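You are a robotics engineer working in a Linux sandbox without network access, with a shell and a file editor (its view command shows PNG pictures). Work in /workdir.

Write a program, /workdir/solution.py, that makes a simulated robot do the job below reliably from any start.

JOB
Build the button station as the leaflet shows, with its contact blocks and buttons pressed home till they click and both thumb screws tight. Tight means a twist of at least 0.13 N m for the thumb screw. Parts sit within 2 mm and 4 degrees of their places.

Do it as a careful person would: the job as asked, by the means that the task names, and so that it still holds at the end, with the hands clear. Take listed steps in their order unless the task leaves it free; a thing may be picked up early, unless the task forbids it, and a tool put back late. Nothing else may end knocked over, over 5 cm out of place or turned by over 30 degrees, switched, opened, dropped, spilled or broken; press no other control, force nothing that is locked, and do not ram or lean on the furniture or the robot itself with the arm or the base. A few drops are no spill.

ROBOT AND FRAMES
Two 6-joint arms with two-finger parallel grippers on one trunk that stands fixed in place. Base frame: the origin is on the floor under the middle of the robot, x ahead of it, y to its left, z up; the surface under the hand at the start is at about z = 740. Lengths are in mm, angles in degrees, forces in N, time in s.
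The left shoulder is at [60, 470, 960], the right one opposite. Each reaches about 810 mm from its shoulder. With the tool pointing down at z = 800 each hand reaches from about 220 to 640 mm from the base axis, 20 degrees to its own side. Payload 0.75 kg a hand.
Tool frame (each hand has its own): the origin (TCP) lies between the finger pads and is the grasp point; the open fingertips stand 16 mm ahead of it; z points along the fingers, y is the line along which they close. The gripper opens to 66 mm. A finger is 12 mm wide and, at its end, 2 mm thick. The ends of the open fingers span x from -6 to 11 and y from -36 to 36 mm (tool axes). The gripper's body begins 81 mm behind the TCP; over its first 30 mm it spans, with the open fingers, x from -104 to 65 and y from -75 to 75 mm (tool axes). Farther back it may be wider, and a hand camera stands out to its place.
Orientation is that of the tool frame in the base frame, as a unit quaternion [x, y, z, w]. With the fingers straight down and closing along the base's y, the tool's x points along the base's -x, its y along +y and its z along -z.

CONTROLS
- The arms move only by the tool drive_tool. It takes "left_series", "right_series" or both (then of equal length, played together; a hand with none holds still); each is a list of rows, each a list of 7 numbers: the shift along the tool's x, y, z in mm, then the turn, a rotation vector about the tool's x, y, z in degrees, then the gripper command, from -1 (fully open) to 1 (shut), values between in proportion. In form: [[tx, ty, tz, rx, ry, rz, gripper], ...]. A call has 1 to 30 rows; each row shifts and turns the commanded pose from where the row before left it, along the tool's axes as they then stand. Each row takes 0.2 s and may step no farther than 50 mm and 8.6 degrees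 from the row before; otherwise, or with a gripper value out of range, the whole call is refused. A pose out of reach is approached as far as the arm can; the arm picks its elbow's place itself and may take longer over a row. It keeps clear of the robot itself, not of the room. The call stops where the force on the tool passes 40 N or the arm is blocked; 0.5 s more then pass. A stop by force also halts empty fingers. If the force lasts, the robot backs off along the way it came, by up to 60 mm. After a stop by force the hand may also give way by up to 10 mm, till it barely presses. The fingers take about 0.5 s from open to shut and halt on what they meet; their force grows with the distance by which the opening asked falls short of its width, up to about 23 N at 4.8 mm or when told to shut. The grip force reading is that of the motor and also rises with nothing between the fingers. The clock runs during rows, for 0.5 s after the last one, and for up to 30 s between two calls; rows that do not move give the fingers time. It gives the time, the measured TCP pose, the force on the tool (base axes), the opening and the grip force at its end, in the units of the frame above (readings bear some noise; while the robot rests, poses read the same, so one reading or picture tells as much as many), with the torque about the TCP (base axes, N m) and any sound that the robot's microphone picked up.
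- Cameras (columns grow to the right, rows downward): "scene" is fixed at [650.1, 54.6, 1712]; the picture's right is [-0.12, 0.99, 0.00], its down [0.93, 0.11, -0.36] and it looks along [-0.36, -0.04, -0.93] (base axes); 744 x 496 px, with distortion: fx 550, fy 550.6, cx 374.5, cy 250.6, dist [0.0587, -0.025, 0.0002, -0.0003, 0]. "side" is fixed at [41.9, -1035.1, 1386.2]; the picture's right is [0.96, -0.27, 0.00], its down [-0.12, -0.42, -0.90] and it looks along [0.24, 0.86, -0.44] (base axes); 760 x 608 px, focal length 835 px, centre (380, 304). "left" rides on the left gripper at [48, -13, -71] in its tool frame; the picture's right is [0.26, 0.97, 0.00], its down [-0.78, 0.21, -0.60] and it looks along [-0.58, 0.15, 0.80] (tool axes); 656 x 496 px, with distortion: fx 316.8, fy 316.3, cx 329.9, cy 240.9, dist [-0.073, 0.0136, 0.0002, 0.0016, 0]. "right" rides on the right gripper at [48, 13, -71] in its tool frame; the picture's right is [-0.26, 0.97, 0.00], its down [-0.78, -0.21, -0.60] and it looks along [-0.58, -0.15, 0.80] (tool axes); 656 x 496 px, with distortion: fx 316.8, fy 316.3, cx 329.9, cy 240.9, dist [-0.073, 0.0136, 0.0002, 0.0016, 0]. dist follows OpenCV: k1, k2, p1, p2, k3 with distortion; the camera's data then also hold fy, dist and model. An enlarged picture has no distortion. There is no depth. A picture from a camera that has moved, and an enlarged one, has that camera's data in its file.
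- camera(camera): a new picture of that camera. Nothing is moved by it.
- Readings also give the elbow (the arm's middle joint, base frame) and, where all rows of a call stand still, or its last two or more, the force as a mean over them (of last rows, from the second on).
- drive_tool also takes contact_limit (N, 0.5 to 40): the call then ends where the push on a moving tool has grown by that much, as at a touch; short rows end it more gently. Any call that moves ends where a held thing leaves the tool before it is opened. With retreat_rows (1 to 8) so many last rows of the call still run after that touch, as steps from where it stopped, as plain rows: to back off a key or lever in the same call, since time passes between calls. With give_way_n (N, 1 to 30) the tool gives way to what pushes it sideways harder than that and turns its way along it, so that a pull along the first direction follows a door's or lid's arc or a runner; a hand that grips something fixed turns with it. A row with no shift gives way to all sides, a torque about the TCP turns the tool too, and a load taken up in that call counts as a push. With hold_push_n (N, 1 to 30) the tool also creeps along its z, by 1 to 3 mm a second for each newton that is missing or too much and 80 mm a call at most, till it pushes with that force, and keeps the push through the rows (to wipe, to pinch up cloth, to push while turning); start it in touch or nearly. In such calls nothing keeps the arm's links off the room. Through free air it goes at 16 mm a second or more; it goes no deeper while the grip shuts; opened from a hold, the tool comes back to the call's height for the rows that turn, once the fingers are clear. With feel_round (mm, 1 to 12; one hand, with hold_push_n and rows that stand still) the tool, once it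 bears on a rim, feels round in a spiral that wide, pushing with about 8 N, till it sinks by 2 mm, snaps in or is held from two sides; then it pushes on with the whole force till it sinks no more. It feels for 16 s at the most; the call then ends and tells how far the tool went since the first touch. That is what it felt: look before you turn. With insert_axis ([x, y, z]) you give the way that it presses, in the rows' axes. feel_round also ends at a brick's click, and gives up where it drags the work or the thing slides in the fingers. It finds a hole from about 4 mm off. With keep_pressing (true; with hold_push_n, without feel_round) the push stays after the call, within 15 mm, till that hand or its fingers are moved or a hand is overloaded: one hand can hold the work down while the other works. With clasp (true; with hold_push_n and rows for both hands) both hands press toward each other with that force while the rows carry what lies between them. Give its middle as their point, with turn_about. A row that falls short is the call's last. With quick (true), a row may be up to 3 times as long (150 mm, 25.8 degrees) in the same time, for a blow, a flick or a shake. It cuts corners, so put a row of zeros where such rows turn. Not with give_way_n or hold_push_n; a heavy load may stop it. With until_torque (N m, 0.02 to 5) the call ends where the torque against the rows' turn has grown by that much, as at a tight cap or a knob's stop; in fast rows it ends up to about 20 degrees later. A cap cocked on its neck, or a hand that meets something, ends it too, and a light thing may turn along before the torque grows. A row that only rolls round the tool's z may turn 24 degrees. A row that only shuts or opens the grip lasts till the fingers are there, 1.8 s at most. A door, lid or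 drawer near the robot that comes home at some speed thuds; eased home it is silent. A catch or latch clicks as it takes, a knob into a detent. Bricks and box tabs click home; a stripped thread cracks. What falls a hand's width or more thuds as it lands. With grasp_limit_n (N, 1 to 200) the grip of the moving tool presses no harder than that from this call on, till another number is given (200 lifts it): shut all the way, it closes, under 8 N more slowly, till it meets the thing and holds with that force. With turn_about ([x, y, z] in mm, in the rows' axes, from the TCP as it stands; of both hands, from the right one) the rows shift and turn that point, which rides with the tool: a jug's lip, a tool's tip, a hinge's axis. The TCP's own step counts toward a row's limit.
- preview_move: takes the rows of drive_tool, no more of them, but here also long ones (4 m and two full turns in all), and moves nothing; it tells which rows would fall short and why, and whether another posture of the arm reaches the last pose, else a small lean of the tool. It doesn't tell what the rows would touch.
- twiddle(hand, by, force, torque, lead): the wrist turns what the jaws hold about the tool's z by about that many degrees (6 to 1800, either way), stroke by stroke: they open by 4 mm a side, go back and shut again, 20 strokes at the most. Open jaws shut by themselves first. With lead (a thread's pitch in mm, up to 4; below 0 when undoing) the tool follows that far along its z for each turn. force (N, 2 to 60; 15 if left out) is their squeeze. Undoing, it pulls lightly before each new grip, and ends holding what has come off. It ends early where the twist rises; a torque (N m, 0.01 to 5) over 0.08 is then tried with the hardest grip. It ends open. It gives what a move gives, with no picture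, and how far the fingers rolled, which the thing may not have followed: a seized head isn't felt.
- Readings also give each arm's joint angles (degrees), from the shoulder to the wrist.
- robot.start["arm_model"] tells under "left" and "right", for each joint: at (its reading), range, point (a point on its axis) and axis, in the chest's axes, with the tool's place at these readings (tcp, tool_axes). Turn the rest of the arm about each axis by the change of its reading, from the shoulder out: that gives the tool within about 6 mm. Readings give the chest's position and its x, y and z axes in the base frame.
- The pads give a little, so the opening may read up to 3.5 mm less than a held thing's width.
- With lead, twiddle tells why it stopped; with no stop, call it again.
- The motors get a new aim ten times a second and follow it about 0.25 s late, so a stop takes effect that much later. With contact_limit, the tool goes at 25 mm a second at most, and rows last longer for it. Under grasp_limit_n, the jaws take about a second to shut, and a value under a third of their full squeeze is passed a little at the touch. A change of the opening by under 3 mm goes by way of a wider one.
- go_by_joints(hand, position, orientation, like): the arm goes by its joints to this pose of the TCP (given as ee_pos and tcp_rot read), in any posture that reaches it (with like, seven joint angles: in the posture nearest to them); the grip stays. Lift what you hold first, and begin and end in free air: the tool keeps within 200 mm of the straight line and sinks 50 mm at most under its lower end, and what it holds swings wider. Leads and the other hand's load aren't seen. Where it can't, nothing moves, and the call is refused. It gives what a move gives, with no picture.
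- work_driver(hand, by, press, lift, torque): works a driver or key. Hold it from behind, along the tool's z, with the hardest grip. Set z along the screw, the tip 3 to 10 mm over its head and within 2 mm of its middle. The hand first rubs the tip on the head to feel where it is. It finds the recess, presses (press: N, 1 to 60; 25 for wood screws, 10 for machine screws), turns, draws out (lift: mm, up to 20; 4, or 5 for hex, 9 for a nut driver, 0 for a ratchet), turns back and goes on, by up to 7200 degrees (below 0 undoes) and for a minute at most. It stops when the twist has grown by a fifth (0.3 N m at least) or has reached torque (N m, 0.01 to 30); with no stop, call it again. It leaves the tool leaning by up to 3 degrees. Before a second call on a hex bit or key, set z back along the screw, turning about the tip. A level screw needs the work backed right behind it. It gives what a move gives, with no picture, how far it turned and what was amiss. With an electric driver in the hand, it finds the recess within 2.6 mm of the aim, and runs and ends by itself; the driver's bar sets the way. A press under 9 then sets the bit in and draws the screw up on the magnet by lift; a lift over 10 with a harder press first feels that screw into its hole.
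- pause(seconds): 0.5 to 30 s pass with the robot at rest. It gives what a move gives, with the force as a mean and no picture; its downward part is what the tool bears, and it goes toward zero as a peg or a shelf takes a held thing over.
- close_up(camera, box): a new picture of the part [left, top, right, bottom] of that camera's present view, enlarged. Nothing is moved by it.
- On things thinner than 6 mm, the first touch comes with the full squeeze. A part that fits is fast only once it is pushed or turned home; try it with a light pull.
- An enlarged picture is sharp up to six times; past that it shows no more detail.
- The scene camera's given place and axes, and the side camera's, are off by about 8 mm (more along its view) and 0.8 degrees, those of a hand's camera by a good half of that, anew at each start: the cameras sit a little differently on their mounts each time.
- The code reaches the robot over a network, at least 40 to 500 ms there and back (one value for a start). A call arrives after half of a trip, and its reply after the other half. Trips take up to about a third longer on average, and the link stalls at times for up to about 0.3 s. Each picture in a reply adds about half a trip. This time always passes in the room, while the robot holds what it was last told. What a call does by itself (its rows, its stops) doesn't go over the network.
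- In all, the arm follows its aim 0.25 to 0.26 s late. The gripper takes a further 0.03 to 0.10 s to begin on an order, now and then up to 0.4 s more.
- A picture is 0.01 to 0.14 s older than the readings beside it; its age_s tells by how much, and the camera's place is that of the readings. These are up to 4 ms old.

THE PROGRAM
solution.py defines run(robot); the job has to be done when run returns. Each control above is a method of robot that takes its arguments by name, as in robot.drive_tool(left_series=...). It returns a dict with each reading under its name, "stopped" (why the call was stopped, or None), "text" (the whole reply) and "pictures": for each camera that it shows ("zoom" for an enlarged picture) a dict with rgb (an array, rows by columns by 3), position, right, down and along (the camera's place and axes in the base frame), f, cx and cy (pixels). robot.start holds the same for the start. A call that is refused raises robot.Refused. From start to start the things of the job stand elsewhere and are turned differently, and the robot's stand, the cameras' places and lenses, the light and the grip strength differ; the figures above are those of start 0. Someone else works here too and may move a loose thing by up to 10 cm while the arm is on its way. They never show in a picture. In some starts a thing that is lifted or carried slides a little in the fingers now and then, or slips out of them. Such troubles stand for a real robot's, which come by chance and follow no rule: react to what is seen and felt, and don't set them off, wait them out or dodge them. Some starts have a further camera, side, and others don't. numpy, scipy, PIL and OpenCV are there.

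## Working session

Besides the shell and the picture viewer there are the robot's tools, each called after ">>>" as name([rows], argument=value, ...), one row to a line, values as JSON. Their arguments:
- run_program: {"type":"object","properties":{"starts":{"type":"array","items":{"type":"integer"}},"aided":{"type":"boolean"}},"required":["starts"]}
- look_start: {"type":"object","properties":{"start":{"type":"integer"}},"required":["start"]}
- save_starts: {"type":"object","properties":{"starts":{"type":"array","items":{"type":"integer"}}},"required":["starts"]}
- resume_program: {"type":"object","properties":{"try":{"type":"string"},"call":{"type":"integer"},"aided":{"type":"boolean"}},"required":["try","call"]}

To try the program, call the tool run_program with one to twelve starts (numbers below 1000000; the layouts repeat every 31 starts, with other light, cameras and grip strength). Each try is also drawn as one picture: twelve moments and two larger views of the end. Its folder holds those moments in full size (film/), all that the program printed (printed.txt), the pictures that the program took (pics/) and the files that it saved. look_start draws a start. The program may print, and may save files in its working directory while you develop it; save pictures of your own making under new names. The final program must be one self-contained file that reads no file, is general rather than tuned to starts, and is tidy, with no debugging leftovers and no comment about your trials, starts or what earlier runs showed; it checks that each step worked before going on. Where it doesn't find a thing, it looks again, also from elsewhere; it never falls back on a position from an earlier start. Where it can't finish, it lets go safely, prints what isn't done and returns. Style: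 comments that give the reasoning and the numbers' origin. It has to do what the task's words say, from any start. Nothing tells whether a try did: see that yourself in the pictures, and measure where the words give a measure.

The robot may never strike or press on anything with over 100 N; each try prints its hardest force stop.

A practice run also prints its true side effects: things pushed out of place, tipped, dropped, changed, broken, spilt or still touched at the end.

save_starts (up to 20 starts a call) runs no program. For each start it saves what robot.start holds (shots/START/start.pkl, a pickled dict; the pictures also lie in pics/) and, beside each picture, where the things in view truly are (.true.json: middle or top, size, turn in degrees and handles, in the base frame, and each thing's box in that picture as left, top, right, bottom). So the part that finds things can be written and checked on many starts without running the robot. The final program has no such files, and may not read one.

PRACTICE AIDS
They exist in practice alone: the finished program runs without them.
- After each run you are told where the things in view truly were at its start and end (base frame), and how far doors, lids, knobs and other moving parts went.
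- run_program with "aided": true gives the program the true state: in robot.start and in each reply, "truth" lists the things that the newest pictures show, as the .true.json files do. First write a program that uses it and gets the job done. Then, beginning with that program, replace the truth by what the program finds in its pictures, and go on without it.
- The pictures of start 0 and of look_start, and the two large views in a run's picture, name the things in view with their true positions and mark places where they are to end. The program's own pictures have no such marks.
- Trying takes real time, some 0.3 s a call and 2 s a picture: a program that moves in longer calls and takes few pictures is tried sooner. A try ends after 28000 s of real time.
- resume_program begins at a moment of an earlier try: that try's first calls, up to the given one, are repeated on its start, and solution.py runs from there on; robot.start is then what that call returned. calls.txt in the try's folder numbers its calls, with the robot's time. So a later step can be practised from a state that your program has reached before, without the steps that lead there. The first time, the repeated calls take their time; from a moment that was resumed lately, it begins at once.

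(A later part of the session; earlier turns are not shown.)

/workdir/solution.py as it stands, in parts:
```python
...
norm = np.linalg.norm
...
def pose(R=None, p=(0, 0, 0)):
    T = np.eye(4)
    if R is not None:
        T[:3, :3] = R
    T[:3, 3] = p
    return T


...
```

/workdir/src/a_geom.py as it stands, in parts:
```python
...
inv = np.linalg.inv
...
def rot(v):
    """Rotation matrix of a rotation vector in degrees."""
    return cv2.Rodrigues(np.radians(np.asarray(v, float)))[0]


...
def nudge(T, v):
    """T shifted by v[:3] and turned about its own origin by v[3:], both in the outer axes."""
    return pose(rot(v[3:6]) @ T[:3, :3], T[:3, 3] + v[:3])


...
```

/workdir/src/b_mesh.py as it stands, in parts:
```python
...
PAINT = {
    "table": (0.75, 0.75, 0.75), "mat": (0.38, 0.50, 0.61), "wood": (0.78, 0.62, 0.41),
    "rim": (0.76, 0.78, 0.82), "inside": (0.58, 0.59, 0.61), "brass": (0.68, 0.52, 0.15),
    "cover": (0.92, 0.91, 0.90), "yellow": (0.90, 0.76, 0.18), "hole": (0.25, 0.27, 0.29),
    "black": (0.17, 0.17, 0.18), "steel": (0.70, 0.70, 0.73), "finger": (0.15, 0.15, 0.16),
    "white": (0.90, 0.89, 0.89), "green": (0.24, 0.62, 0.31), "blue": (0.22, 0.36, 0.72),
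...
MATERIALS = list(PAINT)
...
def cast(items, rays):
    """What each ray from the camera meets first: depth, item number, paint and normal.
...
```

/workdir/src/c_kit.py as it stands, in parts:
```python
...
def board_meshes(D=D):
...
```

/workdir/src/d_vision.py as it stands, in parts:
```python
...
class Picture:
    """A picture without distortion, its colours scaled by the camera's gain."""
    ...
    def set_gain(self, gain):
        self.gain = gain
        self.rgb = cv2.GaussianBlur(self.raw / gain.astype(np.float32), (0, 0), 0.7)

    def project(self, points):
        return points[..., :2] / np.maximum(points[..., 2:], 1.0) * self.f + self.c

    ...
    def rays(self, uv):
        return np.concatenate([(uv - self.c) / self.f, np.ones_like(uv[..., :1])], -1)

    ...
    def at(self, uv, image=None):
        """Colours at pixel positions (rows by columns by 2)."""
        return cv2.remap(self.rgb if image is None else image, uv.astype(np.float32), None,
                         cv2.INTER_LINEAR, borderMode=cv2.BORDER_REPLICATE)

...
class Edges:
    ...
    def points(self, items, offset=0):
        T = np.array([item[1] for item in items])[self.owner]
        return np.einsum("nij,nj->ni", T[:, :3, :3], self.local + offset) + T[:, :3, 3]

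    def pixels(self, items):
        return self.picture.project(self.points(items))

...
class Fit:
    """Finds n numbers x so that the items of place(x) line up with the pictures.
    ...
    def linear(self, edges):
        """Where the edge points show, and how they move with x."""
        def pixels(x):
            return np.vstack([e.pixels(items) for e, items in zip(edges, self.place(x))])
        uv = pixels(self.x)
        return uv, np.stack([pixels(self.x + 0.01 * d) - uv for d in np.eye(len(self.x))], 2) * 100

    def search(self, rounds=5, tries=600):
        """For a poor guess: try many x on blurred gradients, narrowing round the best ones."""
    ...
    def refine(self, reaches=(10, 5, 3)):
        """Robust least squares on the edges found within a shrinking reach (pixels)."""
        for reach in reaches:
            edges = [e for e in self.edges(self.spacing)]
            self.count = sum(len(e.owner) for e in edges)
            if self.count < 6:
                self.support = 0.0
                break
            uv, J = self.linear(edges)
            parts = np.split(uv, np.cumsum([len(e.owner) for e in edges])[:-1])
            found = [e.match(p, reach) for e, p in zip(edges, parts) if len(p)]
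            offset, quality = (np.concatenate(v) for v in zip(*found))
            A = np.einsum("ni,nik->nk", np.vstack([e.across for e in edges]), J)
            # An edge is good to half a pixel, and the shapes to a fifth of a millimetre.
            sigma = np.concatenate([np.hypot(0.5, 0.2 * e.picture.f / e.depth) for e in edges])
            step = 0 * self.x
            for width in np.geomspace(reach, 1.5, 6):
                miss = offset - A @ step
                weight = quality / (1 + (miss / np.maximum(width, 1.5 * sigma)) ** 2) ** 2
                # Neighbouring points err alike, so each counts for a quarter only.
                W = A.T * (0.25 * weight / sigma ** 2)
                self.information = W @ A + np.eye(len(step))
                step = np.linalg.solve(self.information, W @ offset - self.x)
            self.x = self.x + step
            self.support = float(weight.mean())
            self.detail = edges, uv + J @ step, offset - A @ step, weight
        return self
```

>>> run_program(starts=[5,7,26,2,12,15], aided=true)

```text
start 5: the program ran to its end; ended at 223 s after 192 calls; force stops 0; side effects: none; picture: runs/007_start5/film.png
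truly, at the start (base frame, mm): station cover middle [522.0, 38.0, 767.0], turned 100.0 degrees; white contact block middle [409.0, 290.0, 764.0], turned -164.0 degrees; green contact block middle [451.0, 378.0, 755.0], turned -17.0 degrees; blue contact block middle [317.0, 375.0, 749.0], turned -69.0 degrees; red contact block middle [293.0, 274.0, 749.0], turned -32.0 degrees; white button middle [531.0, -111.0, 763.0], turned -14.0 degrees; green button middle [299.0, -378.0, 754.0], turned -57.0 degrees; blue button middle [591.0, -227.0, 763.0], turned 0.0 degrees; red button middle [390.0, -178.0, 767.0], turned 146.0 degrees; thumb screw middle [556.0, 319.0, 759.0], turned 140.0 degrees; thumb screw middle [623.0, 81.0, 750.0], turned -161.0 degrees; station base middle [395.0, 29.0, 760.0], turned -90.0 degrees; station kit board middle [455.0, 20.0, 767.0], turned -90.0 degrees; button station leaflet middle [735.0, -6.0, 873.0], turned -91.0 degrees
truly, at the end (base frame, mm): station cover middle [506.0, 58.0, 767.0], turned 99.0 degrees; white contact block middle [396.0, 311.0, 764.0], turned -165.0 degrees; green contact block middle [450.0, 380.0, 755.0], turned -18.0 degrees; blue contact block middle [317.0, 381.0, 749.0], turned 107.0 degrees; red contact block middle [282.0, 277.0, 749.0], turned 49.0 degrees; white button middle [513.0, -91.0, 763.0], turned -14.0 degrees; green button middle [299.0, -378.0, 754.0], turned -57.0 degrees; blue button middle [572.0, -207.0, 763.0], turned 0.0 degrees; red button middle [372.0, -157.0, 767.0], turned 146.0 degrees; thumb screw middle [544.0, 339.0, 760.0], turned 140.0 degrees; thumb screw middle [623.0, 81.0, 750.0], turned -161.0 degrees

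start 7: the program ran to its end; ended at 194 s after 194 calls; force stops 0; side effects: none; picture: runs/007_start7/film.png
truly, at the start (base frame, mm): station cover middle [507.0, -7.0, 767.0], turned -80.0 degrees; white contact block middle [325.0, 14.0, 764.0], turned 123.0 degrees; green contact block middle [333.0, 273.0, 764.0], turned -2.0 degrees; blue contact block middle [385.0, 280.0, 764.0], turned 59.0 degrees; red contact block middle [518.0, 346.0, 755.0], turned 175.0 degrees; white button middle [331.0, -212.0, 763.0], turned 54.0 degrees; green button middle [533.0, -271.0, 763.0], turned 171.0 degrees; blue button middle [546.0, -319.0, 763.0], turned 103.0 degrees; red button middle [490.0, -375.0, 756.0], turned 165.0 degrees; thumb screw middle [600.0, 64.0, 751.0], turned 145.0 degrees; thumb screw middle [401.0, -469.0, 750.0], turned -161.0 degrees; station base middle [395.0, -21.0, 760.0], turned -90.0 degrees; station kit board middle [455.0, -30.0, 767.0], turned -90.0 degrees
truly, at the end (base frame, mm): station cover middle [507.0, -7.0, 767.0], turned -80.0 degrees; white contact block middle [325.0, 14.0, 764.0], turned 123.0 degrees; green contact block middle [333.0, 273.0, 764.0], turned -2.0 degrees; blue contact block middle [385.0, 280.0, 764.0], turned 59.0 degrees; red contact block middle [518.0, 346.0, 755.0], turned 175.0 degrees; white button middle [331.0, -212.0, 763.0], turned 54.0 degrees; green button middle [533.0, -271.0, 763.0], turned 171.0 degrees; blue button middle [546.0, -319.0, 763.0], turned 103.0 degrees; red button middle [490.0, -375.0, 756.0], turned 165.0 degrees; thumb screw middle [600.0, 64.0, 751.0], turned 145.0 degrees; thumb screw middle [401.0, -469.0, 750.0], turned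 -161.0 degrees

start 26: the program ran to its end; ended at 257 s after 186 calls; force stops 0; side effects: none; picture: runs/007_start26/film.png
truly, at the start (base frame, mm): station cover middle [530.0, -180.0, 767.0], turned -90.0 degrees; white contact block middle [528.0, 129.0, 764.0], turned 179.0 degrees; green contact block middle [439.0, 113.0, 764.0], turned -123.0 degrees; blue contact block middle [320.0, -164.0, 764.0], turned -30.0 degrees; red contact block middle [340.0, 171.0, 749.0], turned -105.0 degrees; white button middle [256.0, -268.0, 754.0], turned -13.0 degrees; green button middle [482.0, -366.0, 763.0], turned -87.0 degrees; blue button middle [297.0, -455.0, 754.0], turned -24.0 degrees; red button middle [655.0, -218.0, 760.0], turned 8.0 degrees; thumb screw middle [477.0, -146.0, 759.0], turned 175.0 degrees; thumb screw middle [331.0, -341.0, 759.0], turned 136.0 degrees; station base middle [395.0, -171.0, 760.0], turned -90.0 degrees; station kit board middle [455.0, -180.0, 767.0], turned -90.0 degrees
truly, at the end (base frame, mm): station cover middle [530.0, -180.0, 767.0], turned -90.0 degrees; white contact block middle [528.0, 129.0, 764.0], turned 179.0 degrees; green contact block middle [439.0, 113.0, 764.0], turned -123.0 degrees; blue contact block middle [320.0, -164.0, 764.0], turned -30.0 degrees; red contact block middle [340.0, 171.0, 749.0], turned -105.0 degrees; white button middle [256.0, -268.0, 754.0], turned -13.0 degrees; green button middle [482.0, -366.0, 763.0], turned -87.0 degrees; blue button middle [297.0, -455.0, 754.0], turned -24.0 degrees; red button middle [655.0, -218.0, 760.0], turned 8.0 degrees; thumb screw middle [477.0, -146.0, 759.0], turned 175.0 degrees; thumb screw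 middle [331.0, -341.0, 759.0], turned 136.0 degrees

start 2: the program ran to its end; ended at 235 s after 194 calls; force stops 0; side effects: none; picture: runs/007_start2/film.png
truly, at the start (base frame, mm): station cover middle [580.0, 70.0, 767.0], turned -90.0 degrees; white contact block middle [424.0, 381.0, 764.0], turned 37.0 degrees; green contact block middle [344.0, 144.0, 749.0], turned -152.0 degrees; blue contact block middle [533.0, 389.0, 764.0], turned 131.0 degrees; red contact block middle [547.0, 244.0, 764.0], turned 54.0 degrees; white button middle [527.0, -247.0, 763.0], turned 36.0 degrees; green button middle [385.0, -241.0, 763.0], turned -107.0 degrees; blue button middle [515.0, -89.0, 763.0], turned -109.0 degrees; red button middle [398.0, -155.0, 767.0], turned -90.0 degrees; thumb screw middle [608.0, 275.0, 759.0], turned 46.0 degrees; thumb screw middle [380.0, -114.0, 778.0], turned -55.0 degrees; station base middle [445.0, 79.0, 760.0], turned -90.0 degrees; station kit board middle [505.0, 70.0, 767.0], turned -90.0 degrees
truly, at the end (base frame, mm): station cover middle [580.0, 70.0, 767.0], turned -90.0 degrees; white contact block middle [424.0, 381.0, 764.0], turned 37.0 degrees; green contact block middle [344.0, 144.0, 749.0], turned -152.0 degrees; blue contact block middle [533.0, 389.0, 764.0], turned 131.0 degrees; red contact block middle [469.0, 243.0, 764.0], turned 56.0 degrees; white button middle [527.0, -247.0, 763.0], turned 36.0 degrees; green button middle [385.0, -241.0, 763.0], turned -107.0 degrees; blue button middle [515.0, -89.0, 763.0], turned -109.0 degrees; red button middle [398.0, -155.0, 767.0], turned -90.0 degrees; thumb screw middle [608.0, 275.0, 759.0], turned 46.0 degrees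; thumb screw middle [380.0, -114.0, 778.0], turned -55.0 degrees

start 12: the program ran to its end; ended at 205 s after 195 calls; force stops 0; side effects: none; picture: runs/007_start12/film.png
truly, at the start (base frame, mm): station cover middle [500.0, 18.0, 767.0], turned -100.0 degrees; white contact block middle [317.0, 37.0, 764.0], turned -109.0 degrees; green contact block middle [610.0, 74.0, 760.0], turned 87.0 degrees; blue contact block middle [504.0, 248.0, 764.0], turned -80.0 degrees; red contact block middle [417.0, 266.0, 764.0], turned -105.0 degrees; white button middle [384.0, -184.0, 763.0], turned 70.0 degrees; green button middle [251.0, -102.0, 754.0], turned 98.0 degrees; blue button middle [587.0, -242.0, 763.0], turned 19.0 degrees; red button middle [467.0, -400.0, 756.0], turned 10.0 degrees; thumb screw middle [653.0, -184.0, 750.0], turned -158.0 degrees; thumb screw middle [532.0, -233.0, 759.0], turned -166.0 degrees; station base middle [395.0, 29.0, 760.0], turned -90.0 degrees; station kit board middle [455.0, 20.0, 767.0], turned -90.0 degrees
truly, at the end (base frame, mm): station cover middle [500.0, 18.0, 767.0], turned -100.0 degrees; white contact block middle [317.0, 37.0, 764.0], turned -109.0 degrees; green contact block middle [610.0, 74.0, 760.0], turned 87.0 degrees; blue contact block middle [504.0, 248.0, 764.0], turned -80.0 degrees; red contact block middle [417.0, 266.0, 764.0], turned -105.0 degrees; white button middle [395.0, -202.0, 763.0], turned 53.0 degrees; green button middle [251.0, -102.0, 754.0], turned 98.0 degrees; blue button middle [587.0, -242.0, 763.0], turned 19.0 degrees; red button middle [467.0, -400.0, 756.0], turned 10.0 degrees; thumb screw middle [653.0, -184.0, 750.0],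 turned -158.0 degrees; thumb screw middle [532.0, -233.0, 759.0], turned -166.0 degrees

start 15: the program ran to its end; ended at 221 s after 195 calls; force stops 0; side effects: none; picture: runs/007_start15/film.png
truly, at the start (base frame, mm): station cover middle [443.0, 69.0, 767.0], turned 88.0 degrees; white contact block middle [487.0, 313.0, 764.0], turned 29.0 degrees; green contact block middle [278.0, 244.0, 764.0], turned 98.0 degrees; blue contact block middle [456.0, 430.0, 755.0], turned -99.0 degrees; red contact block middle [280.0, 351.0, 764.0], turned -75.0 degrees; white button middle [436.0, -297.0, 754.0], turned -111.0 degrees; green button middle [368.0, -331.0, 754.0], turned -26.0 degrees; blue button middle [607.0, 4.0, 754.0], turned 130.0 degrees; red button middle [295.0, -304.0, 758.0], turned -176.0 degrees; thumb screw middle [347.0, 311.0, 759.0], turned 158.0 degrees; thumb screw middle [564.0, 108.0, 769.0], turned 64.0 degrees; station base middle [345.0, 79.0, 760.0], turned -90.0 degrees; station kit board middle [405.0, 70.0, 767.0], turned -90.0 degrees; button station leaflet middle [713.0, 73.0, 873.0], turned -83.0 degrees
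truly, at the end (base frame, mm): station cover middle [443.0, 69.0, 767.0], turned 88.0 degrees; white contact block middle [487.0, 313.0, 764.0], turned 29.0 degrees; green contact block middle [278.0, 244.0, 764.0], turned 98.0 degrees; blue contact block middle [456.0, 430.0, 755.0], turned -99.0 degrees; red contact block middle [280.0, 351.0, 764.0], turned -75.0 degrees; white button middle [436.0, -297.0, 754.0], turned -111.0 degrees; green button middle [368.0, -331.0, 754.0], turned -26.0 degrees; blue button middle [607.0, 4.0, 754.0], turned 130.0 degrees; red button middle [295.0, -304.0, 758.0], turned -176.0 degrees; thumb screw middle [347.0, 311.0, 759.0], turned 158.0 degrees; thumb screw middle [564.0, 108.0, 769.0], turned 64.0 degrees
```

```bash
cd /workdir; du -sh runs/*; tail -n 3 runs/007_start5/calls.jsonl | cut -c1-600
```

```text
12M	runs/003_start6
6.6M	runs/004_start0
5.5M	runs/005_start0
5.8M	runs/005_start1
5.5M	runs/005_start2
5.6M	runs/005_start3
54M	runs/006_start6
35M	runs/007_start12
34M	runs/007_start15
34M	runs/007_start2
33M	runs/007_start26
34M	runs/007_start5
35M	runs/007_start7
{"n": 190, "call": "close_up", "tag": "calib", "args": {"camera": "right", "box": [200, 20, 460, 220]}, "r": {"stopped": null, "text": "2.37 times; it has an f, cx and cy of its own", "2.37 times; it has an f, cx and cy of its own": "", "truth": [{"name": "station cover", "centre": [506.0, 58.0, 767.0], "size": [232.0, 58.0, 36.0], "yaw": 99.0, "tilt": 0, "foot_top_z": [749.0, 785.0]}, {"name": "white contact block", "centre": [396.0, 311.0, 764.0], "size": [18.0, 34.0, 31.0], "yaw": -165.0, "tilt": 0, "foot_top_z": [749.0, 780.0]}, {"name": "green contact block", "centre": [450.0, 380.0, 755.
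{"n": 191, "call": "drive_tool", "tag": "calib", "args": {"right_series": [[-3.9824159024142887, -10.288068751514857, -38.22737122847718, 0.01624461166303085, -0.050873574444491636, 0.006854381366900209, -1], [-2.5166210308849486, -13.559706468650717, -37.85862010195433, -0.016244611663039258, 0.050873574444494106, -0.006854381366888654, -1]]}, "r": {"stopped": null, "text": "clock: 219.9\nleft_ee_pos: [328.4, 519.8, 1077.1]\nleft_tcp_rot: [-0.175, 0.984, 0.001, -0.007]\nleft_force: [-0.6, 0.1, 1.1]\nleft_torque: [0.02, 0.0, -0.03]\nleft_finger_gap: 65.9\nleft_grip_force: 0.2\nleft_joint angle
{"n": 192, "call": "drive_tool", "tag": "calib", "args": {"right_series": [[-29.694582543604554, -30.51416269946293, -10.646831813512676, -1.244957679538209, 1.8599966415942795, -0.5032620394829707, -1], [-25.261717913358495, -32.939749085183735, -10.617907912455962, -1.4411783291484226, 1.5879674702407973, -0.49698616210542823, -1], [-20.592513217618034, -34.6993746139259, -10.531926614606618, -1.5962936630080344, 1.2950463645609134, -0.49464302627428475, -1], [-15.793764146652506, -35.77197330688688, -10.38486194882978, -1.7078858544279876, 0.9868460736669059, -0.4963003746647709, -1], [-10.
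```

```bash
cd /workdir; ls -l --time-style=full-iso runs/007*/solution.py runs/007*/calls.jsonl | awk '{print $7,$9}'; cat >> dev/lib.py <<'E'
def load(run):
    L=[json.loads(l) for l in open(f'/workdir/runs/{run}/calls.jsonl')]
    last=L[0]['r']
    for c in L:
        if 'clock' in c['r']: last=c['r']
        c['read']=last; c['run']=run
    return L
def picdata(c,cam=None):
    cam=cam or c['pics'][0]
    b=f"/workdir/runs/{c['run']}/pics/{c['n']:03d}_{cam}"
    d=json.load(open(b+'.json')); d['rgb']=cv2.imread(b+'.png')[:,:,::-1]
    return d
def jq(r,side): return np.array(r[side+'_joint angles'])[[0,1,3,4,5,6]]
def rp(r,side): return pose(Rotation.from_quat(r[side+'_tcp_rot']).as_matrix(),r[side+'_ee_pos'])
E
python3 - <<'E'
exec(open('/workdir/dev/lib.py').read())
for s in (5,2,12):
    L=load(f'007_start{s}'); old={}
    for c in L:
        for t in c['r'].get('truth',[]):
            if 'screw' in t['name']: continue
            if t['name'] in old and norm(np.array(t['centre'])-old[t['name']])>3: print(s,c['n'],c['read']['clock'],t['name'],old[t['name']],t['centre'],t['yaw'],c['read']['left_ee_pos'],c['read']['right_ee_pos'])
            old[t['name']]=t['centre']
E
```

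```text
19:38:05.229835054 runs/007_start12/calls.jsonl
19:33:23.436318546 runs/007_start12/solution.py
19:37:51.437834578 runs/007_start15/calls.jsonl
19:32:41.372082102 runs/007_start15/solution.py
19:37:56.089834739 runs/007_start2/calls.jsonl
19:32:41.727405699 runs/007_start2/solution.py
19:38:37.057836151 runs/007_start26/calls.jsonl
19:33:20.557379730 runs/007_start26/solution.py
19:37:38.997834150 runs/007_start5/calls.jsonl
19:32:39.658663014 runs/007_start5/solution.py
19:37:14.109934542 runs/007_start7/calls.jsonl
19:32:39.855712131 runs/007_start7/solution.py
5 175 203.5 station cover [522.0, 38.0, 767.0] [513.0, 53.0, 767.0] 100.0 [328.5, 519.8, 1077.0] [556.1, -162.1, 800.6]
5 175 203.5 white contact block [409.0, 290.0, 764.0] [400.0, 304.0, 764.0] -164.0 [328.5, 519.8, 1077.0] [556.1, -162.1, 800.6]
5 175 203.5 red contact block [293.0, 274.0, 749.0] [285.0, 276.0, 749.0] -85.0 [328.5, 519.8, 1077.0] [556.1, -162.1, 800.6]
5 175 203.5 white button [531.0, -111.0, 763.0] [522.0, -96.0, 763.0] -14.0 [328.5, 519.8, 1077.0] [556.1, -162.1, 800.6]
5 175 203.5 blue button [591.0, -227.0, 763.0] [582.0, -212.0, 763.0] 0.0 [328.5, 519.8, 1077.0] [556.1, -162.1, 800.6]
5 175 203.5 red button [390.0, -178.0, 767.0] [381.0, -164.0, 767.0] 146.0 [328.5, 519.8, 1077.0] [556.1, -162.1, 800.6]
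5 175 203.5 station kit board [455.0, 20.0, 767.0] [446.0, 35.0, 767.0] -90.0 [328.5, 519.8, 1077.0] [556.1, -162.1, 800.6]
5 175 203.5 station base [395.0, 29.0, 760.0] [386.0, 44.0, 760.0] -90.0 [328.5, 519.8, 1077.0] [556.1, -162.1, 800.6]
5 179 207.8 station cover [513.0, 53.0, 767.0] [506.0, 58.0, 767.0] 99.0 [328.4, 519.8, 1077.0] [293.8, -376.6, 817.4]
5 179 207.8 white contact block [400.0, 305.0, 764.0] [396.0, 311.0, 764.0] -165.0 [328.4, 519.8, 1077.0] [293.8, -376.6, 817.4]
5 179 207.8 blue contact block [317.0, 376.0, 749.0] [317.0, 381.0, 749.0] 107.0 [328.4, 519.8, 1077.0] [293.8, -376.6, 817.4]
5 179 207.8 red contact block [285.0, 276.0, 749.0] [282.0, 277.0, 749.0] 49.0 [328.4, 519.8, 1077.0] [293.8, -376.6, 817.4]
5 179 207.8 white button [521.0, -96.0, 764.0] [513.0, -91.0, 763.0] -14.0 [328.4, 519.8, 1077.0] [293.8, -376.6, 817.4]
5 179 207.8 blue button [582.0, -212.0, 764.0] [572.0, -207.0, 763.0] 0.0 [328.4, 519.8, 1077.0] [293.8, -376.6, 817.4]
5 179 207.8 red button [381.0, -163.0, 768.0] [372.0, -157.0, 767.0] 146.0 [328.4, 519.8, 1077.0] [293.8, -376.6, 817.4]
5 179 207.8 station base [386.0, 44.0, 760.0] [379.0, 50.0, 760.0] -91.0 [328.4, 519.8, 1077.0] [293.8, -376.6, 817.4]
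5 179 207.8 station kit board [445.0, 35.0, 767.0] [438.0, 41.0, 767.0] -91.0 [328.4, 519.8, 1077.0] [293.8, -376.6, 817.4]
2 67 78.2 red contact block [547.0, 244.0, 764.0] [469.0, 243.0, 764.0] 56.0 [542.4, 244.3, 820.9] [329.0, -518.6, 1075.1]
12 170 178.8 white button [384.0, -184.0, 763.0] [395.0, -202.0, 763.0] 53.0 [328.9, 517.8, 1076.8] [462.7, -400.6, 810.3]
```

```bash
cd /workdir; cat >> dev/lib.py <<'E'
def sources(meshes, local):
    """for each local point: global vertex ids and t of the nearest edge"""
    off=np.cumsum([0]+[len(m.points) for m in meshes]); V=np.vstack([m.points for m in meshes])
    E=np.vstack([m.edges[:,:2]+o for m,o in zip(meshes,off)])
    a=V[E[:,0]].astype('f'); d=(V[E[:,1]]-V[E[:,0]]).astype('f'); loc=local.astype('f')
    t=np.clip((loc@d.T-(a*d).sum(1))/(d*d).sum(1),0,1)
    dist=sum((loc[:,None,k]-a[None,:,k]-t*d[None,:,k])**2 for k in range(3))
    i=dist.argmin(1)
    return E[i,0],E[i,1],t[np.arange(len(i)),i]
def dims_step(fits, make, D, keys, item=0, prior=1.0):
    """one Gauss-Newton step on the dimensions; fits are refined Fits"""
    M=make(D); V=np.vstack([m.points for m in M])
    dV=[(np.vstack([m.points for m in make({**D,k:D[k]+.01})])-V)/.01 for k in keys]
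    H=np.eye(len(keys))/prior**2; g=np.zeros(len(keys))
    for f in fits:
        edges,uv,miss,w=f.detail
        _,J=f.linear(edges); items=f.place(f.x)
        A=np.einsum('ni,nik->nk',np.vstack([e.across for e in edges]),J)
        Bs=[]
        for e,it in zip(edges,items):
            i0,i1,t=sources(M,e.local); p0=e.pixels(it); own=(np.isin(e.owner,item))[:,None]
            Bs.append(np.stack([((e.picture.project(e.points(it,own*.01*(d[i0]*(1-t[:,None])+d[i1]*t[:,None])))-p0)*e.across).sum(1)/.01 for d in dV],1))
        Bm=np.vstack(Bs)
        sigma=np.concatenate([np.hypot(0.5,0.2*e.picture.f/e.depth) for e in edges]); W=.25*w/sigma**2
        Haa=A.T*W@A+np.eye(A.shape[1]); Hab=A.T*W@Bm; ga=A.T*W@miss-f.x
        H+=Bm.T*W@Bm-Hab.T@np.linalg.solve(Haa,Hab); g+=Bm.T*W@miss-Hab.T@np.linalg.solve(Haa,ga)
    s=np.linalg.solve(H,g); sd=np.sqrt(np.diag(inv(H)))
    print(' '.join(f'{k}={D[k]+a:.2f}({b:.2f})' for k,a,b in zip(keys,s,sd)))
    return {**D,**{k:D[k]+a for k,a in zip(keys,s)}}
def survey(p, items, step=9):
    u,v=np.meshgrid(np.arange(4,p.size[0]-4,step),np.arange(4,p.size[1]-4,step)); uv=np.stack([u,v],-1).astype(float)
    d,o,pa,n=cast(items,p.rays(uv.reshape(-1,2)))
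    return p.at(uv,p.raw).reshape(-1,3),o,pa,n
def mat_gain(p,items):
    c,o,pa,n=survey(p,items); m=(o>=0)&(pa==MATERIALS.index('mat')); c=c[m]
    c=c[(c[:,2]>1.2*c[:,0])&(c[:,2]>.22)]
    return np.median(c,0)/PAINT['mat'] if len(c)>50 else None
def boardpose(c,L):
    for d in L[:c['n']+1][::-1]:
        for t in d['r'].get('truth',[]):
            if t['name']=='station kit board': return pose(rot([0,0,t['yaw']+90]),[*t['centre'][:2],0])
E
cat > dev/ba1.py <<'E'
exec(open('/workdir/dev/lib.py').read())
pics=[]
for s in (5,7,26,2,12,15):
    L=load(f'007_start{s}')
    for c in L:
        if not c['pics'] or c['n']==0 or (s==5 and c['n']>170): continue
        pics.append((c,boardpose(c,L)))
print(len(pics))
B=board_meshes(); gains={}; out=[]
for c,W in pics:
    cam=c['args']['camera']; p=Picture(picdata(c))
    key=(c['run'],cam)
    if key not in gains:
        g=mat_gain(p,[(B,inv(p.told)@W)])
        if g is None: continue
        gains[key]=g; print(key,g)
    p.set_gain(gains[key])
    sig=np.array([8,8,8,.8,.8,.8]) if cam in('scene','side') else np.array([6,6,6,3,3,3])
    f=Fit([p],lambda x,p=p,sig=sig,W=W:[[(B,inv(nudge(p.told,x*sig))@W)]],6).search().refine()
    out.append(dict(c=c,W=W,gain=gains[key],x=f.x,sig=sig,support=f.support,count=f.count,sd=np.sqrt(np.diag(inv(f.information)))*sig))
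pickle.dump(out,open('dev/ba1.pkl','wb'))
print(np.histogram([o['support'] for o in out],np.arange(0,.8,.05)))
E
export OMP_NUM_THREADS=1; time python3 dev/ba1.py
```

```text
436
('007_start5', 'scene') [0.88 0.82 0.72]
('007_start5', 'side') [0.87 0.83 0.74]Traceback (most recent call last):
  File "/workdir/dev/ba1.py", line 11, in <module>
    cam=c['args']['camera']; p=Picture(picdata(c))
                                       ~~~~~~~^^^
  File "<string>", line 33, in picdata
FileNotFoundError: [Errno 2] No such file or directory: '/workdir/runs/007_start5/pics/013_left.json'

real	0m4.028s
user	0m3.716s
sys	0m0.285s
```

```bash
cd /workdir; ls runs/007_start5/pics | tr '\n' ' '; head -20 runs/007_start5/calls.txt; du -sh runs/007_start5/*
```

```text
000_left.json 000_left.png 000_right.json 000_right.png 000_scene.json 000_scene.png 000_side.json 000_side.png 004_scene.json 004_scene.png 005_zoom.json 005_zoom.png 006_zoom.json 006_zoom.png 007_zoom.json 007_zoom.png 008_zoom.json 008_zoom.png 009_zoom.json 009_zoom.png 010_zoom.json 010_zoom.png 014_left.json 014_left.png 017_left.json 017_left.png 020_left.json 020_left.png 024_left.json 024_left.png 027_left.json 027_left.png 031_left.json 031_left.png 034_left.json 034_left.png 038_left.json 038_left.png 041_left.json 041_left.png 045_left.json 045_left.png 049_left.json 049_left.png 052_left.json 052_left.png 056_left.json 056_left.png 059_left.json 059_left.png 063_left.json 063_left.png 066_left.json 066_left.png 070_left.json 070_left.png 074_left.json 074_left.png 075_zoom.json 075_zoom.png 078_left.json 078_left.png 082_left.json 082_left.png 085_left.json 085_left.png 086_zoom.json 086_zoom.png 090_left.json 090_left.png 091_zoom.json 091_zoom.png 095_left.json 095_left.png 096_zoom.json 096_zoom.png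 100_left.json 100_left.png 101_zoom.json 101_zoom.png 104_left.json 104_left.png 107_left.json 107_left.png 111_left.json 111_left.png 112_zoom.json 112_zoom.png 118_right.json 118_right.png 121_right.json 121_right.png 124_right.json 124_right.png 128_right.json 128_right.png 131_right.json 131_right.png 135_right.json 135_right.png 138_right.json 138_right.png 142_right.json 142_right.png 145_right.json 145_right.png 149_right.json 149_right.png 152_right.json 152_right.png 156_right.json 156_right.png 159_right.json 159_right.png 162_right.json 162_right.png 166_right.json 166_right.png 169_right.json 169_right.png 173_right.json 173_right.png 176_right.json 176_right.png 179_right.json 179_right.png 180_zoom.json 180_zoom.png 184_right.json 184_right.png 187_right.json 187_right.png 192_right.json 192_right.png 193_zoom.json 193_zoom.png 196_right.json 196_right.png 197_zoom.json 197_zoom.png 201_right.json 201_right.png 202_zoom.json 202_zoom.png 205_right.json 205_right.png 206_zoom.json 206_zoom.png 209_right.json 209_right.png 212_right.json 212_right.png 216_right.json 216_right.png 217_zoom.json 217_zoom.png 1 0.9 s go_by_joints
2 1.8 s go_by_joints
3 4.9 s drive_tool
4 5.1 s camera
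5 5.5 s close_up
6 5.8 s close_up
7 6.1 s close_up
8 6.4 s close_up
9 6.7 s close_up
10 7.0 s close_up
11 9.7 s drive_tool
12 10.9 s pause
13 11.0 s camera
14 12.3 s drive_tool
15 13.4 s drive_tool
16 13.6 s camera
17 14.6 s drive_tool
18 15.5 s drive_tool
19 15.7 s camera
20 17.3 s drive_tool
420K	runs/007_start5/calls.jsonl
4.0K	runs/007_start5/calls.txt
2.8M	runs/007_start5/film
1.3M	runs/007_start5/film.png
30M	runs/007_start5/pics
0	runs/007_start5/printed.txt
24K	runs/007_start5/solution.py
```

```bash
cd /workdir; python3 - <<'E'
s=open('dev/lib.py').read()
s=s.replace("""        c['read']=last; c['run']=run
""","""        c['read']=last; c['run']=run
    files=sorted((f for f in glob.glob(f'/workdir/runs/{run}/pics/*.json') if not os.path.basename(f).startswith('000') and 'true' not in f),key=lambda f:int(os.path.basename(f).split('_')[0]))
    cs=[c for c in L[1:] if c['pics']]
    for c,f in zip(cs,files[max(0,len(files)-len(cs)):]): c['file']=f[:-5]
""").replace("""    b=f"/workdir/runs/{c['run']}/pics/{c['n']:03d}_{cam}"
""","""    b=c.get('file') or f"/workdir/runs/{c['run']}/pics/000_{cam}"
""")
open('dev/lib.py','w').write(s)
E
export OMP_NUM_THREADS=1; time python3 dev/ba1.py
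cat > dev/ba2.py <<'E'
exec(open('/workdir/dev/lib.py').read())
out=pickle.load(open('dev/ba1.pkl','rb'))
use=[o for o in out if o['support']>.35 and o['count']>300]
use=[o for i,o in enumerate(use) if o['c']['tag']!='calib' or i%2]
print(len(use))
keys=[k for k in D if k not in('oy','top')]
D1=dict(D,posty=165.,fr=16.,pr=9.)
P=[Picture(picdata(o['c']),o['gain']) for o in use]
for it in range(4):
    B=board_meshes(D1); fits=[]
    for o,p in zip(use,P):
        f=Fit([p],lambda x,p=p,o=o:[[(B,inv(nudge(p.told,x*o['sig']))@o['W'])]],6,spacing=11); f.x=o['x']; f.refine((6,4) if it<2 else (3,)); o['x']=f.x
        if f.count>100: fits.append(f)
    print(np.mean([f.support for f in fits]))
    D1=dims_step(fits,board_meshes,D1,keys)
col={}
for o,p in zip(use,P):
    p.pose=nudge(p.told,o['x']*o['sig'])
    c,ow,pa,n=survey(p,[(B,inv(p.pose)@o['W'])]); c=c/o['gain']; nz=n@p.pose[2,:3]
    pa[ow<0]=0; nz[ow<0]=1
    for m in np.unique(pa):
        for up in(0,1):
            k=(pa==m)&((nz>.5)==up)&((c.max(1)>.25)|(MATERIALS[m]=='black'))
            if k.sum()>4: col.setdefault((MATERIALS[m],up),[]).append(np.median(c[k],0))
for k in sorted(col): print(k,len(col[k]),np.median(col[k],0),np.percentile(np.sum(col[k],1)/3,[10,90]))
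E
time python3 dev/ba2.py
```

```text
436
('007_start5', 'scene') [0.88 0.82 0.72]
('007_start5', 'side') [0.87 0.83 0.74]
('007_start5', 'left') [0.88 0.83 0.73]
('007_start5', 'right') [0.73 0.68 0.6 ]
('007_start7', 'scene') [1.05 0.98 0.87]
('007_start7', 'side') [1.05 1.05 0.98]
('007_start7', 'left') [1.01 0.94 0.84]
('007_start7', 'right') [1.01 0.99 0.91]
('007_start26', 'scene') [0.93 0.86 0.77]
('007_start26', 'side') [0.94 0.89 0.82]
('007_start26', 'left') [0.88 0.83 0.75]
('007_start26', 'right') [0.87 0.81 0.73]
('007_start2', 'scene') [0.8  0.77 0.68]
('007_start2', 'side') [0.78 0.74 0.65]
('007_start2', 'left') [0.71 0.73 0.66]
('007_start2', 'right') [0.63 0.62 0.54]
('007_start12', 'scene') [0.92 0.94 0.89]
('007_start12', 'side') [1.04 1.04 0.96]
('007_start12', 'left') [0.88 0.9  0.86]
('007_start12', 'right') [0.9  0.91 0.86]
('007_start15', 'scene') [1.   0.95 0.88]
('007_start15', 'side') [0.86 0.85 0.8 ]
('007_start15', 'left') [0.88 0.83 0.79]
('007_start15', 'right') [0.77 0.74 0.7 ]
(array([22,  6, 11, 17, 29, 43, 50, 69, 65, 54, 30, 12, 15,  8,  3]), array([0.  , 0.05, 0.1 , 0.15, 0.2 , 0.25, 0.3 , 0.35, 0.4 , 0.45, 0.5 , 0.55, 0.6 , 0.65, 0.7 , 0.75]))
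130
0.473883833287862
mx=134.14(0.01) my=314.35(0.03) wz=748.18(0.03) sh=15.91(0.03) lx=25.51(0.02) ly=112.51(0.04) ix=22.44(0.01) iy=109.38(0.04) fl=3.00(0.04) pz=9.27(0.04) px=20.53(0.04) py=12.39(0.04) qx=17.19(0.03) qy=9.18(0.04) bz=20.75(0.12) br=6.90(0.05) cz=7.02(0.07) c0=29.96(0.06) c1=39.69(0.03) c2=116.76(0.09) c3=126.70(0.04) c4=90.13(0.10) c5=14.22(0.08) ox=28.96(0.02) postx=104.50(0.13) posty=165.60(0.12) pr=8.95(0.09) fr=15.92(0.11) fz=3.01(0.17) ph=46.03(0.13) sx=-59.97(0.02) sy=101.13(0.07) pitch=41.97(0.02)
0.4953562512067704
mx=134.20(0.01) my=314.49(0.03) wz=748.29(0.03) sh=15.87(0.03) lx=25.52(0.02) ly=112.52(0.04) ix=22.43(0.01) iy=109.36(0.04) fl=3.01(0.03) pz=9.43(0.03) px=20.53(0.03) py=12.36(0.04) qx=17.14(0.03) qy=9.10(0.04) bz=21.20(0.08) br=6.86(0.04) cz=6.81(0.04) c0=30.14(0.04) c1=39.71(0.03) c2=116.91(0.07) c3=126.74(0.04) c4=90.24(0.07) c5=14.26(0.07) ox=28.94(0.02) postx=103.92(0.12) posty=166.14(0.11) pr=8.90(0.08) fr=15.83(0.11) fz=2.92(0.16) ph=46.02(0.12) sx=-59.97(0.02) sy=101.13(0.06) pitch=41.97(0.02)
0.5017421773121892
mx=134.23(0.01) my=314.56(0.03) wz=748.34(0.03) sh=15.86(0.03) lx=25.53(0.02) ly=112.53(0.04) ix=22.43(0.01) iy=109.36(0.04) fl=3.03(0.03) pz=9.53(0.03) px=20.49(0.03) py=12.37(0.04) qx=17.11(0.03) qy=9.06(0.04) bz=21.40(0.07) br=6.84(0.04) cz=6.77(0.04) c0=30.21(0.04) c1=39.71(0.02) c2=116.98(0.07) c3=126.76(0.04) c4=90.26(0.06) c5=14.28(0.07) ox=28.94(0.02) postx=103.34(0.11) posty=166.67(0.11) pr=8.90(0.08) fr=15.75(0.11) fz=2.81(0.15) ph=45.92(0.11) sx=-59.97(0.02) sy=101.08(0.06) pitch=41.96(0.02)
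0.5047623422056186
mx=134.24(0.01) my=314.58(0.03) wz=748.36(0.03) sh=15.84(0.03) lx=25.53(0.02) ly=112.53(0.04) ix=22.43(0.01) iy=109.37(0.04) fl=3.04(0.03) pz=9.60(0.03) px=20.46(0.03) py=12.39(0.04) qx=17.08(0.03) qy=9.04(0.04) bz=21.50(0.06) br=6.82(0.04) cz=6.76(0.04) c0=30.25(0.04) c1=39.71(0.02) c2=117.03(0.07) c3=126.77(0.04) c4=90.26(0.07) c5=14.28(0.07) ox=28.94(0.02) postx=102.58(0.11) posty=167.38(0.11) pr=9.04(0.08) fr=15.85(0.10) fz=2.78(0.13) ph=45.83(0.10) sx=-59.97(0.02) sy=101.03(0.06) pitch=41.96(0.02)
('black', 0) 8 [0.08 0.09 0.11] [0.08 0.12]
('black', 1) 30 [0.17 0.18 0.2 ] [0.15 0.21]
('brass', 0) 43 [0.37 0.32 0.13] [0.24 0.31]
('brass', 1) 52 [0.52 0.42 0.18] [0.27 0.57]
('inside', 0) 98 [0.32 0.34 0.37] [0.3  0.42]
('inside', 1) 102 [0.48 0.51 0.55] [0.42 0.59]
('mat', 0) 2 [0.39 0.37 0.33] [0.33 0.4 ]
('mat', 1) 130 [0.38 0.5  0.61] [0.45 0.54]
('rim', 0) 88 [0.39 0.43 0.46] [0.32 0.5 ]
('rim', 1) 107 [0.66 0.71 0.77] [0.63 0.79]
('table', 1) 130 [0.69 0.73 0.77] [0.66 0.84]
('wood', 0) 94 [0.46 0.41 0.31] [0.32 0.46]
('wood', 1) 130 [0.65 0.57 0.45] [0.5  0.62]
real	2m53.690s
user	2m57.004s
sys	0m5.185s

real	0m36.345s
user	0m33.337s
sys	0m3.755s
```

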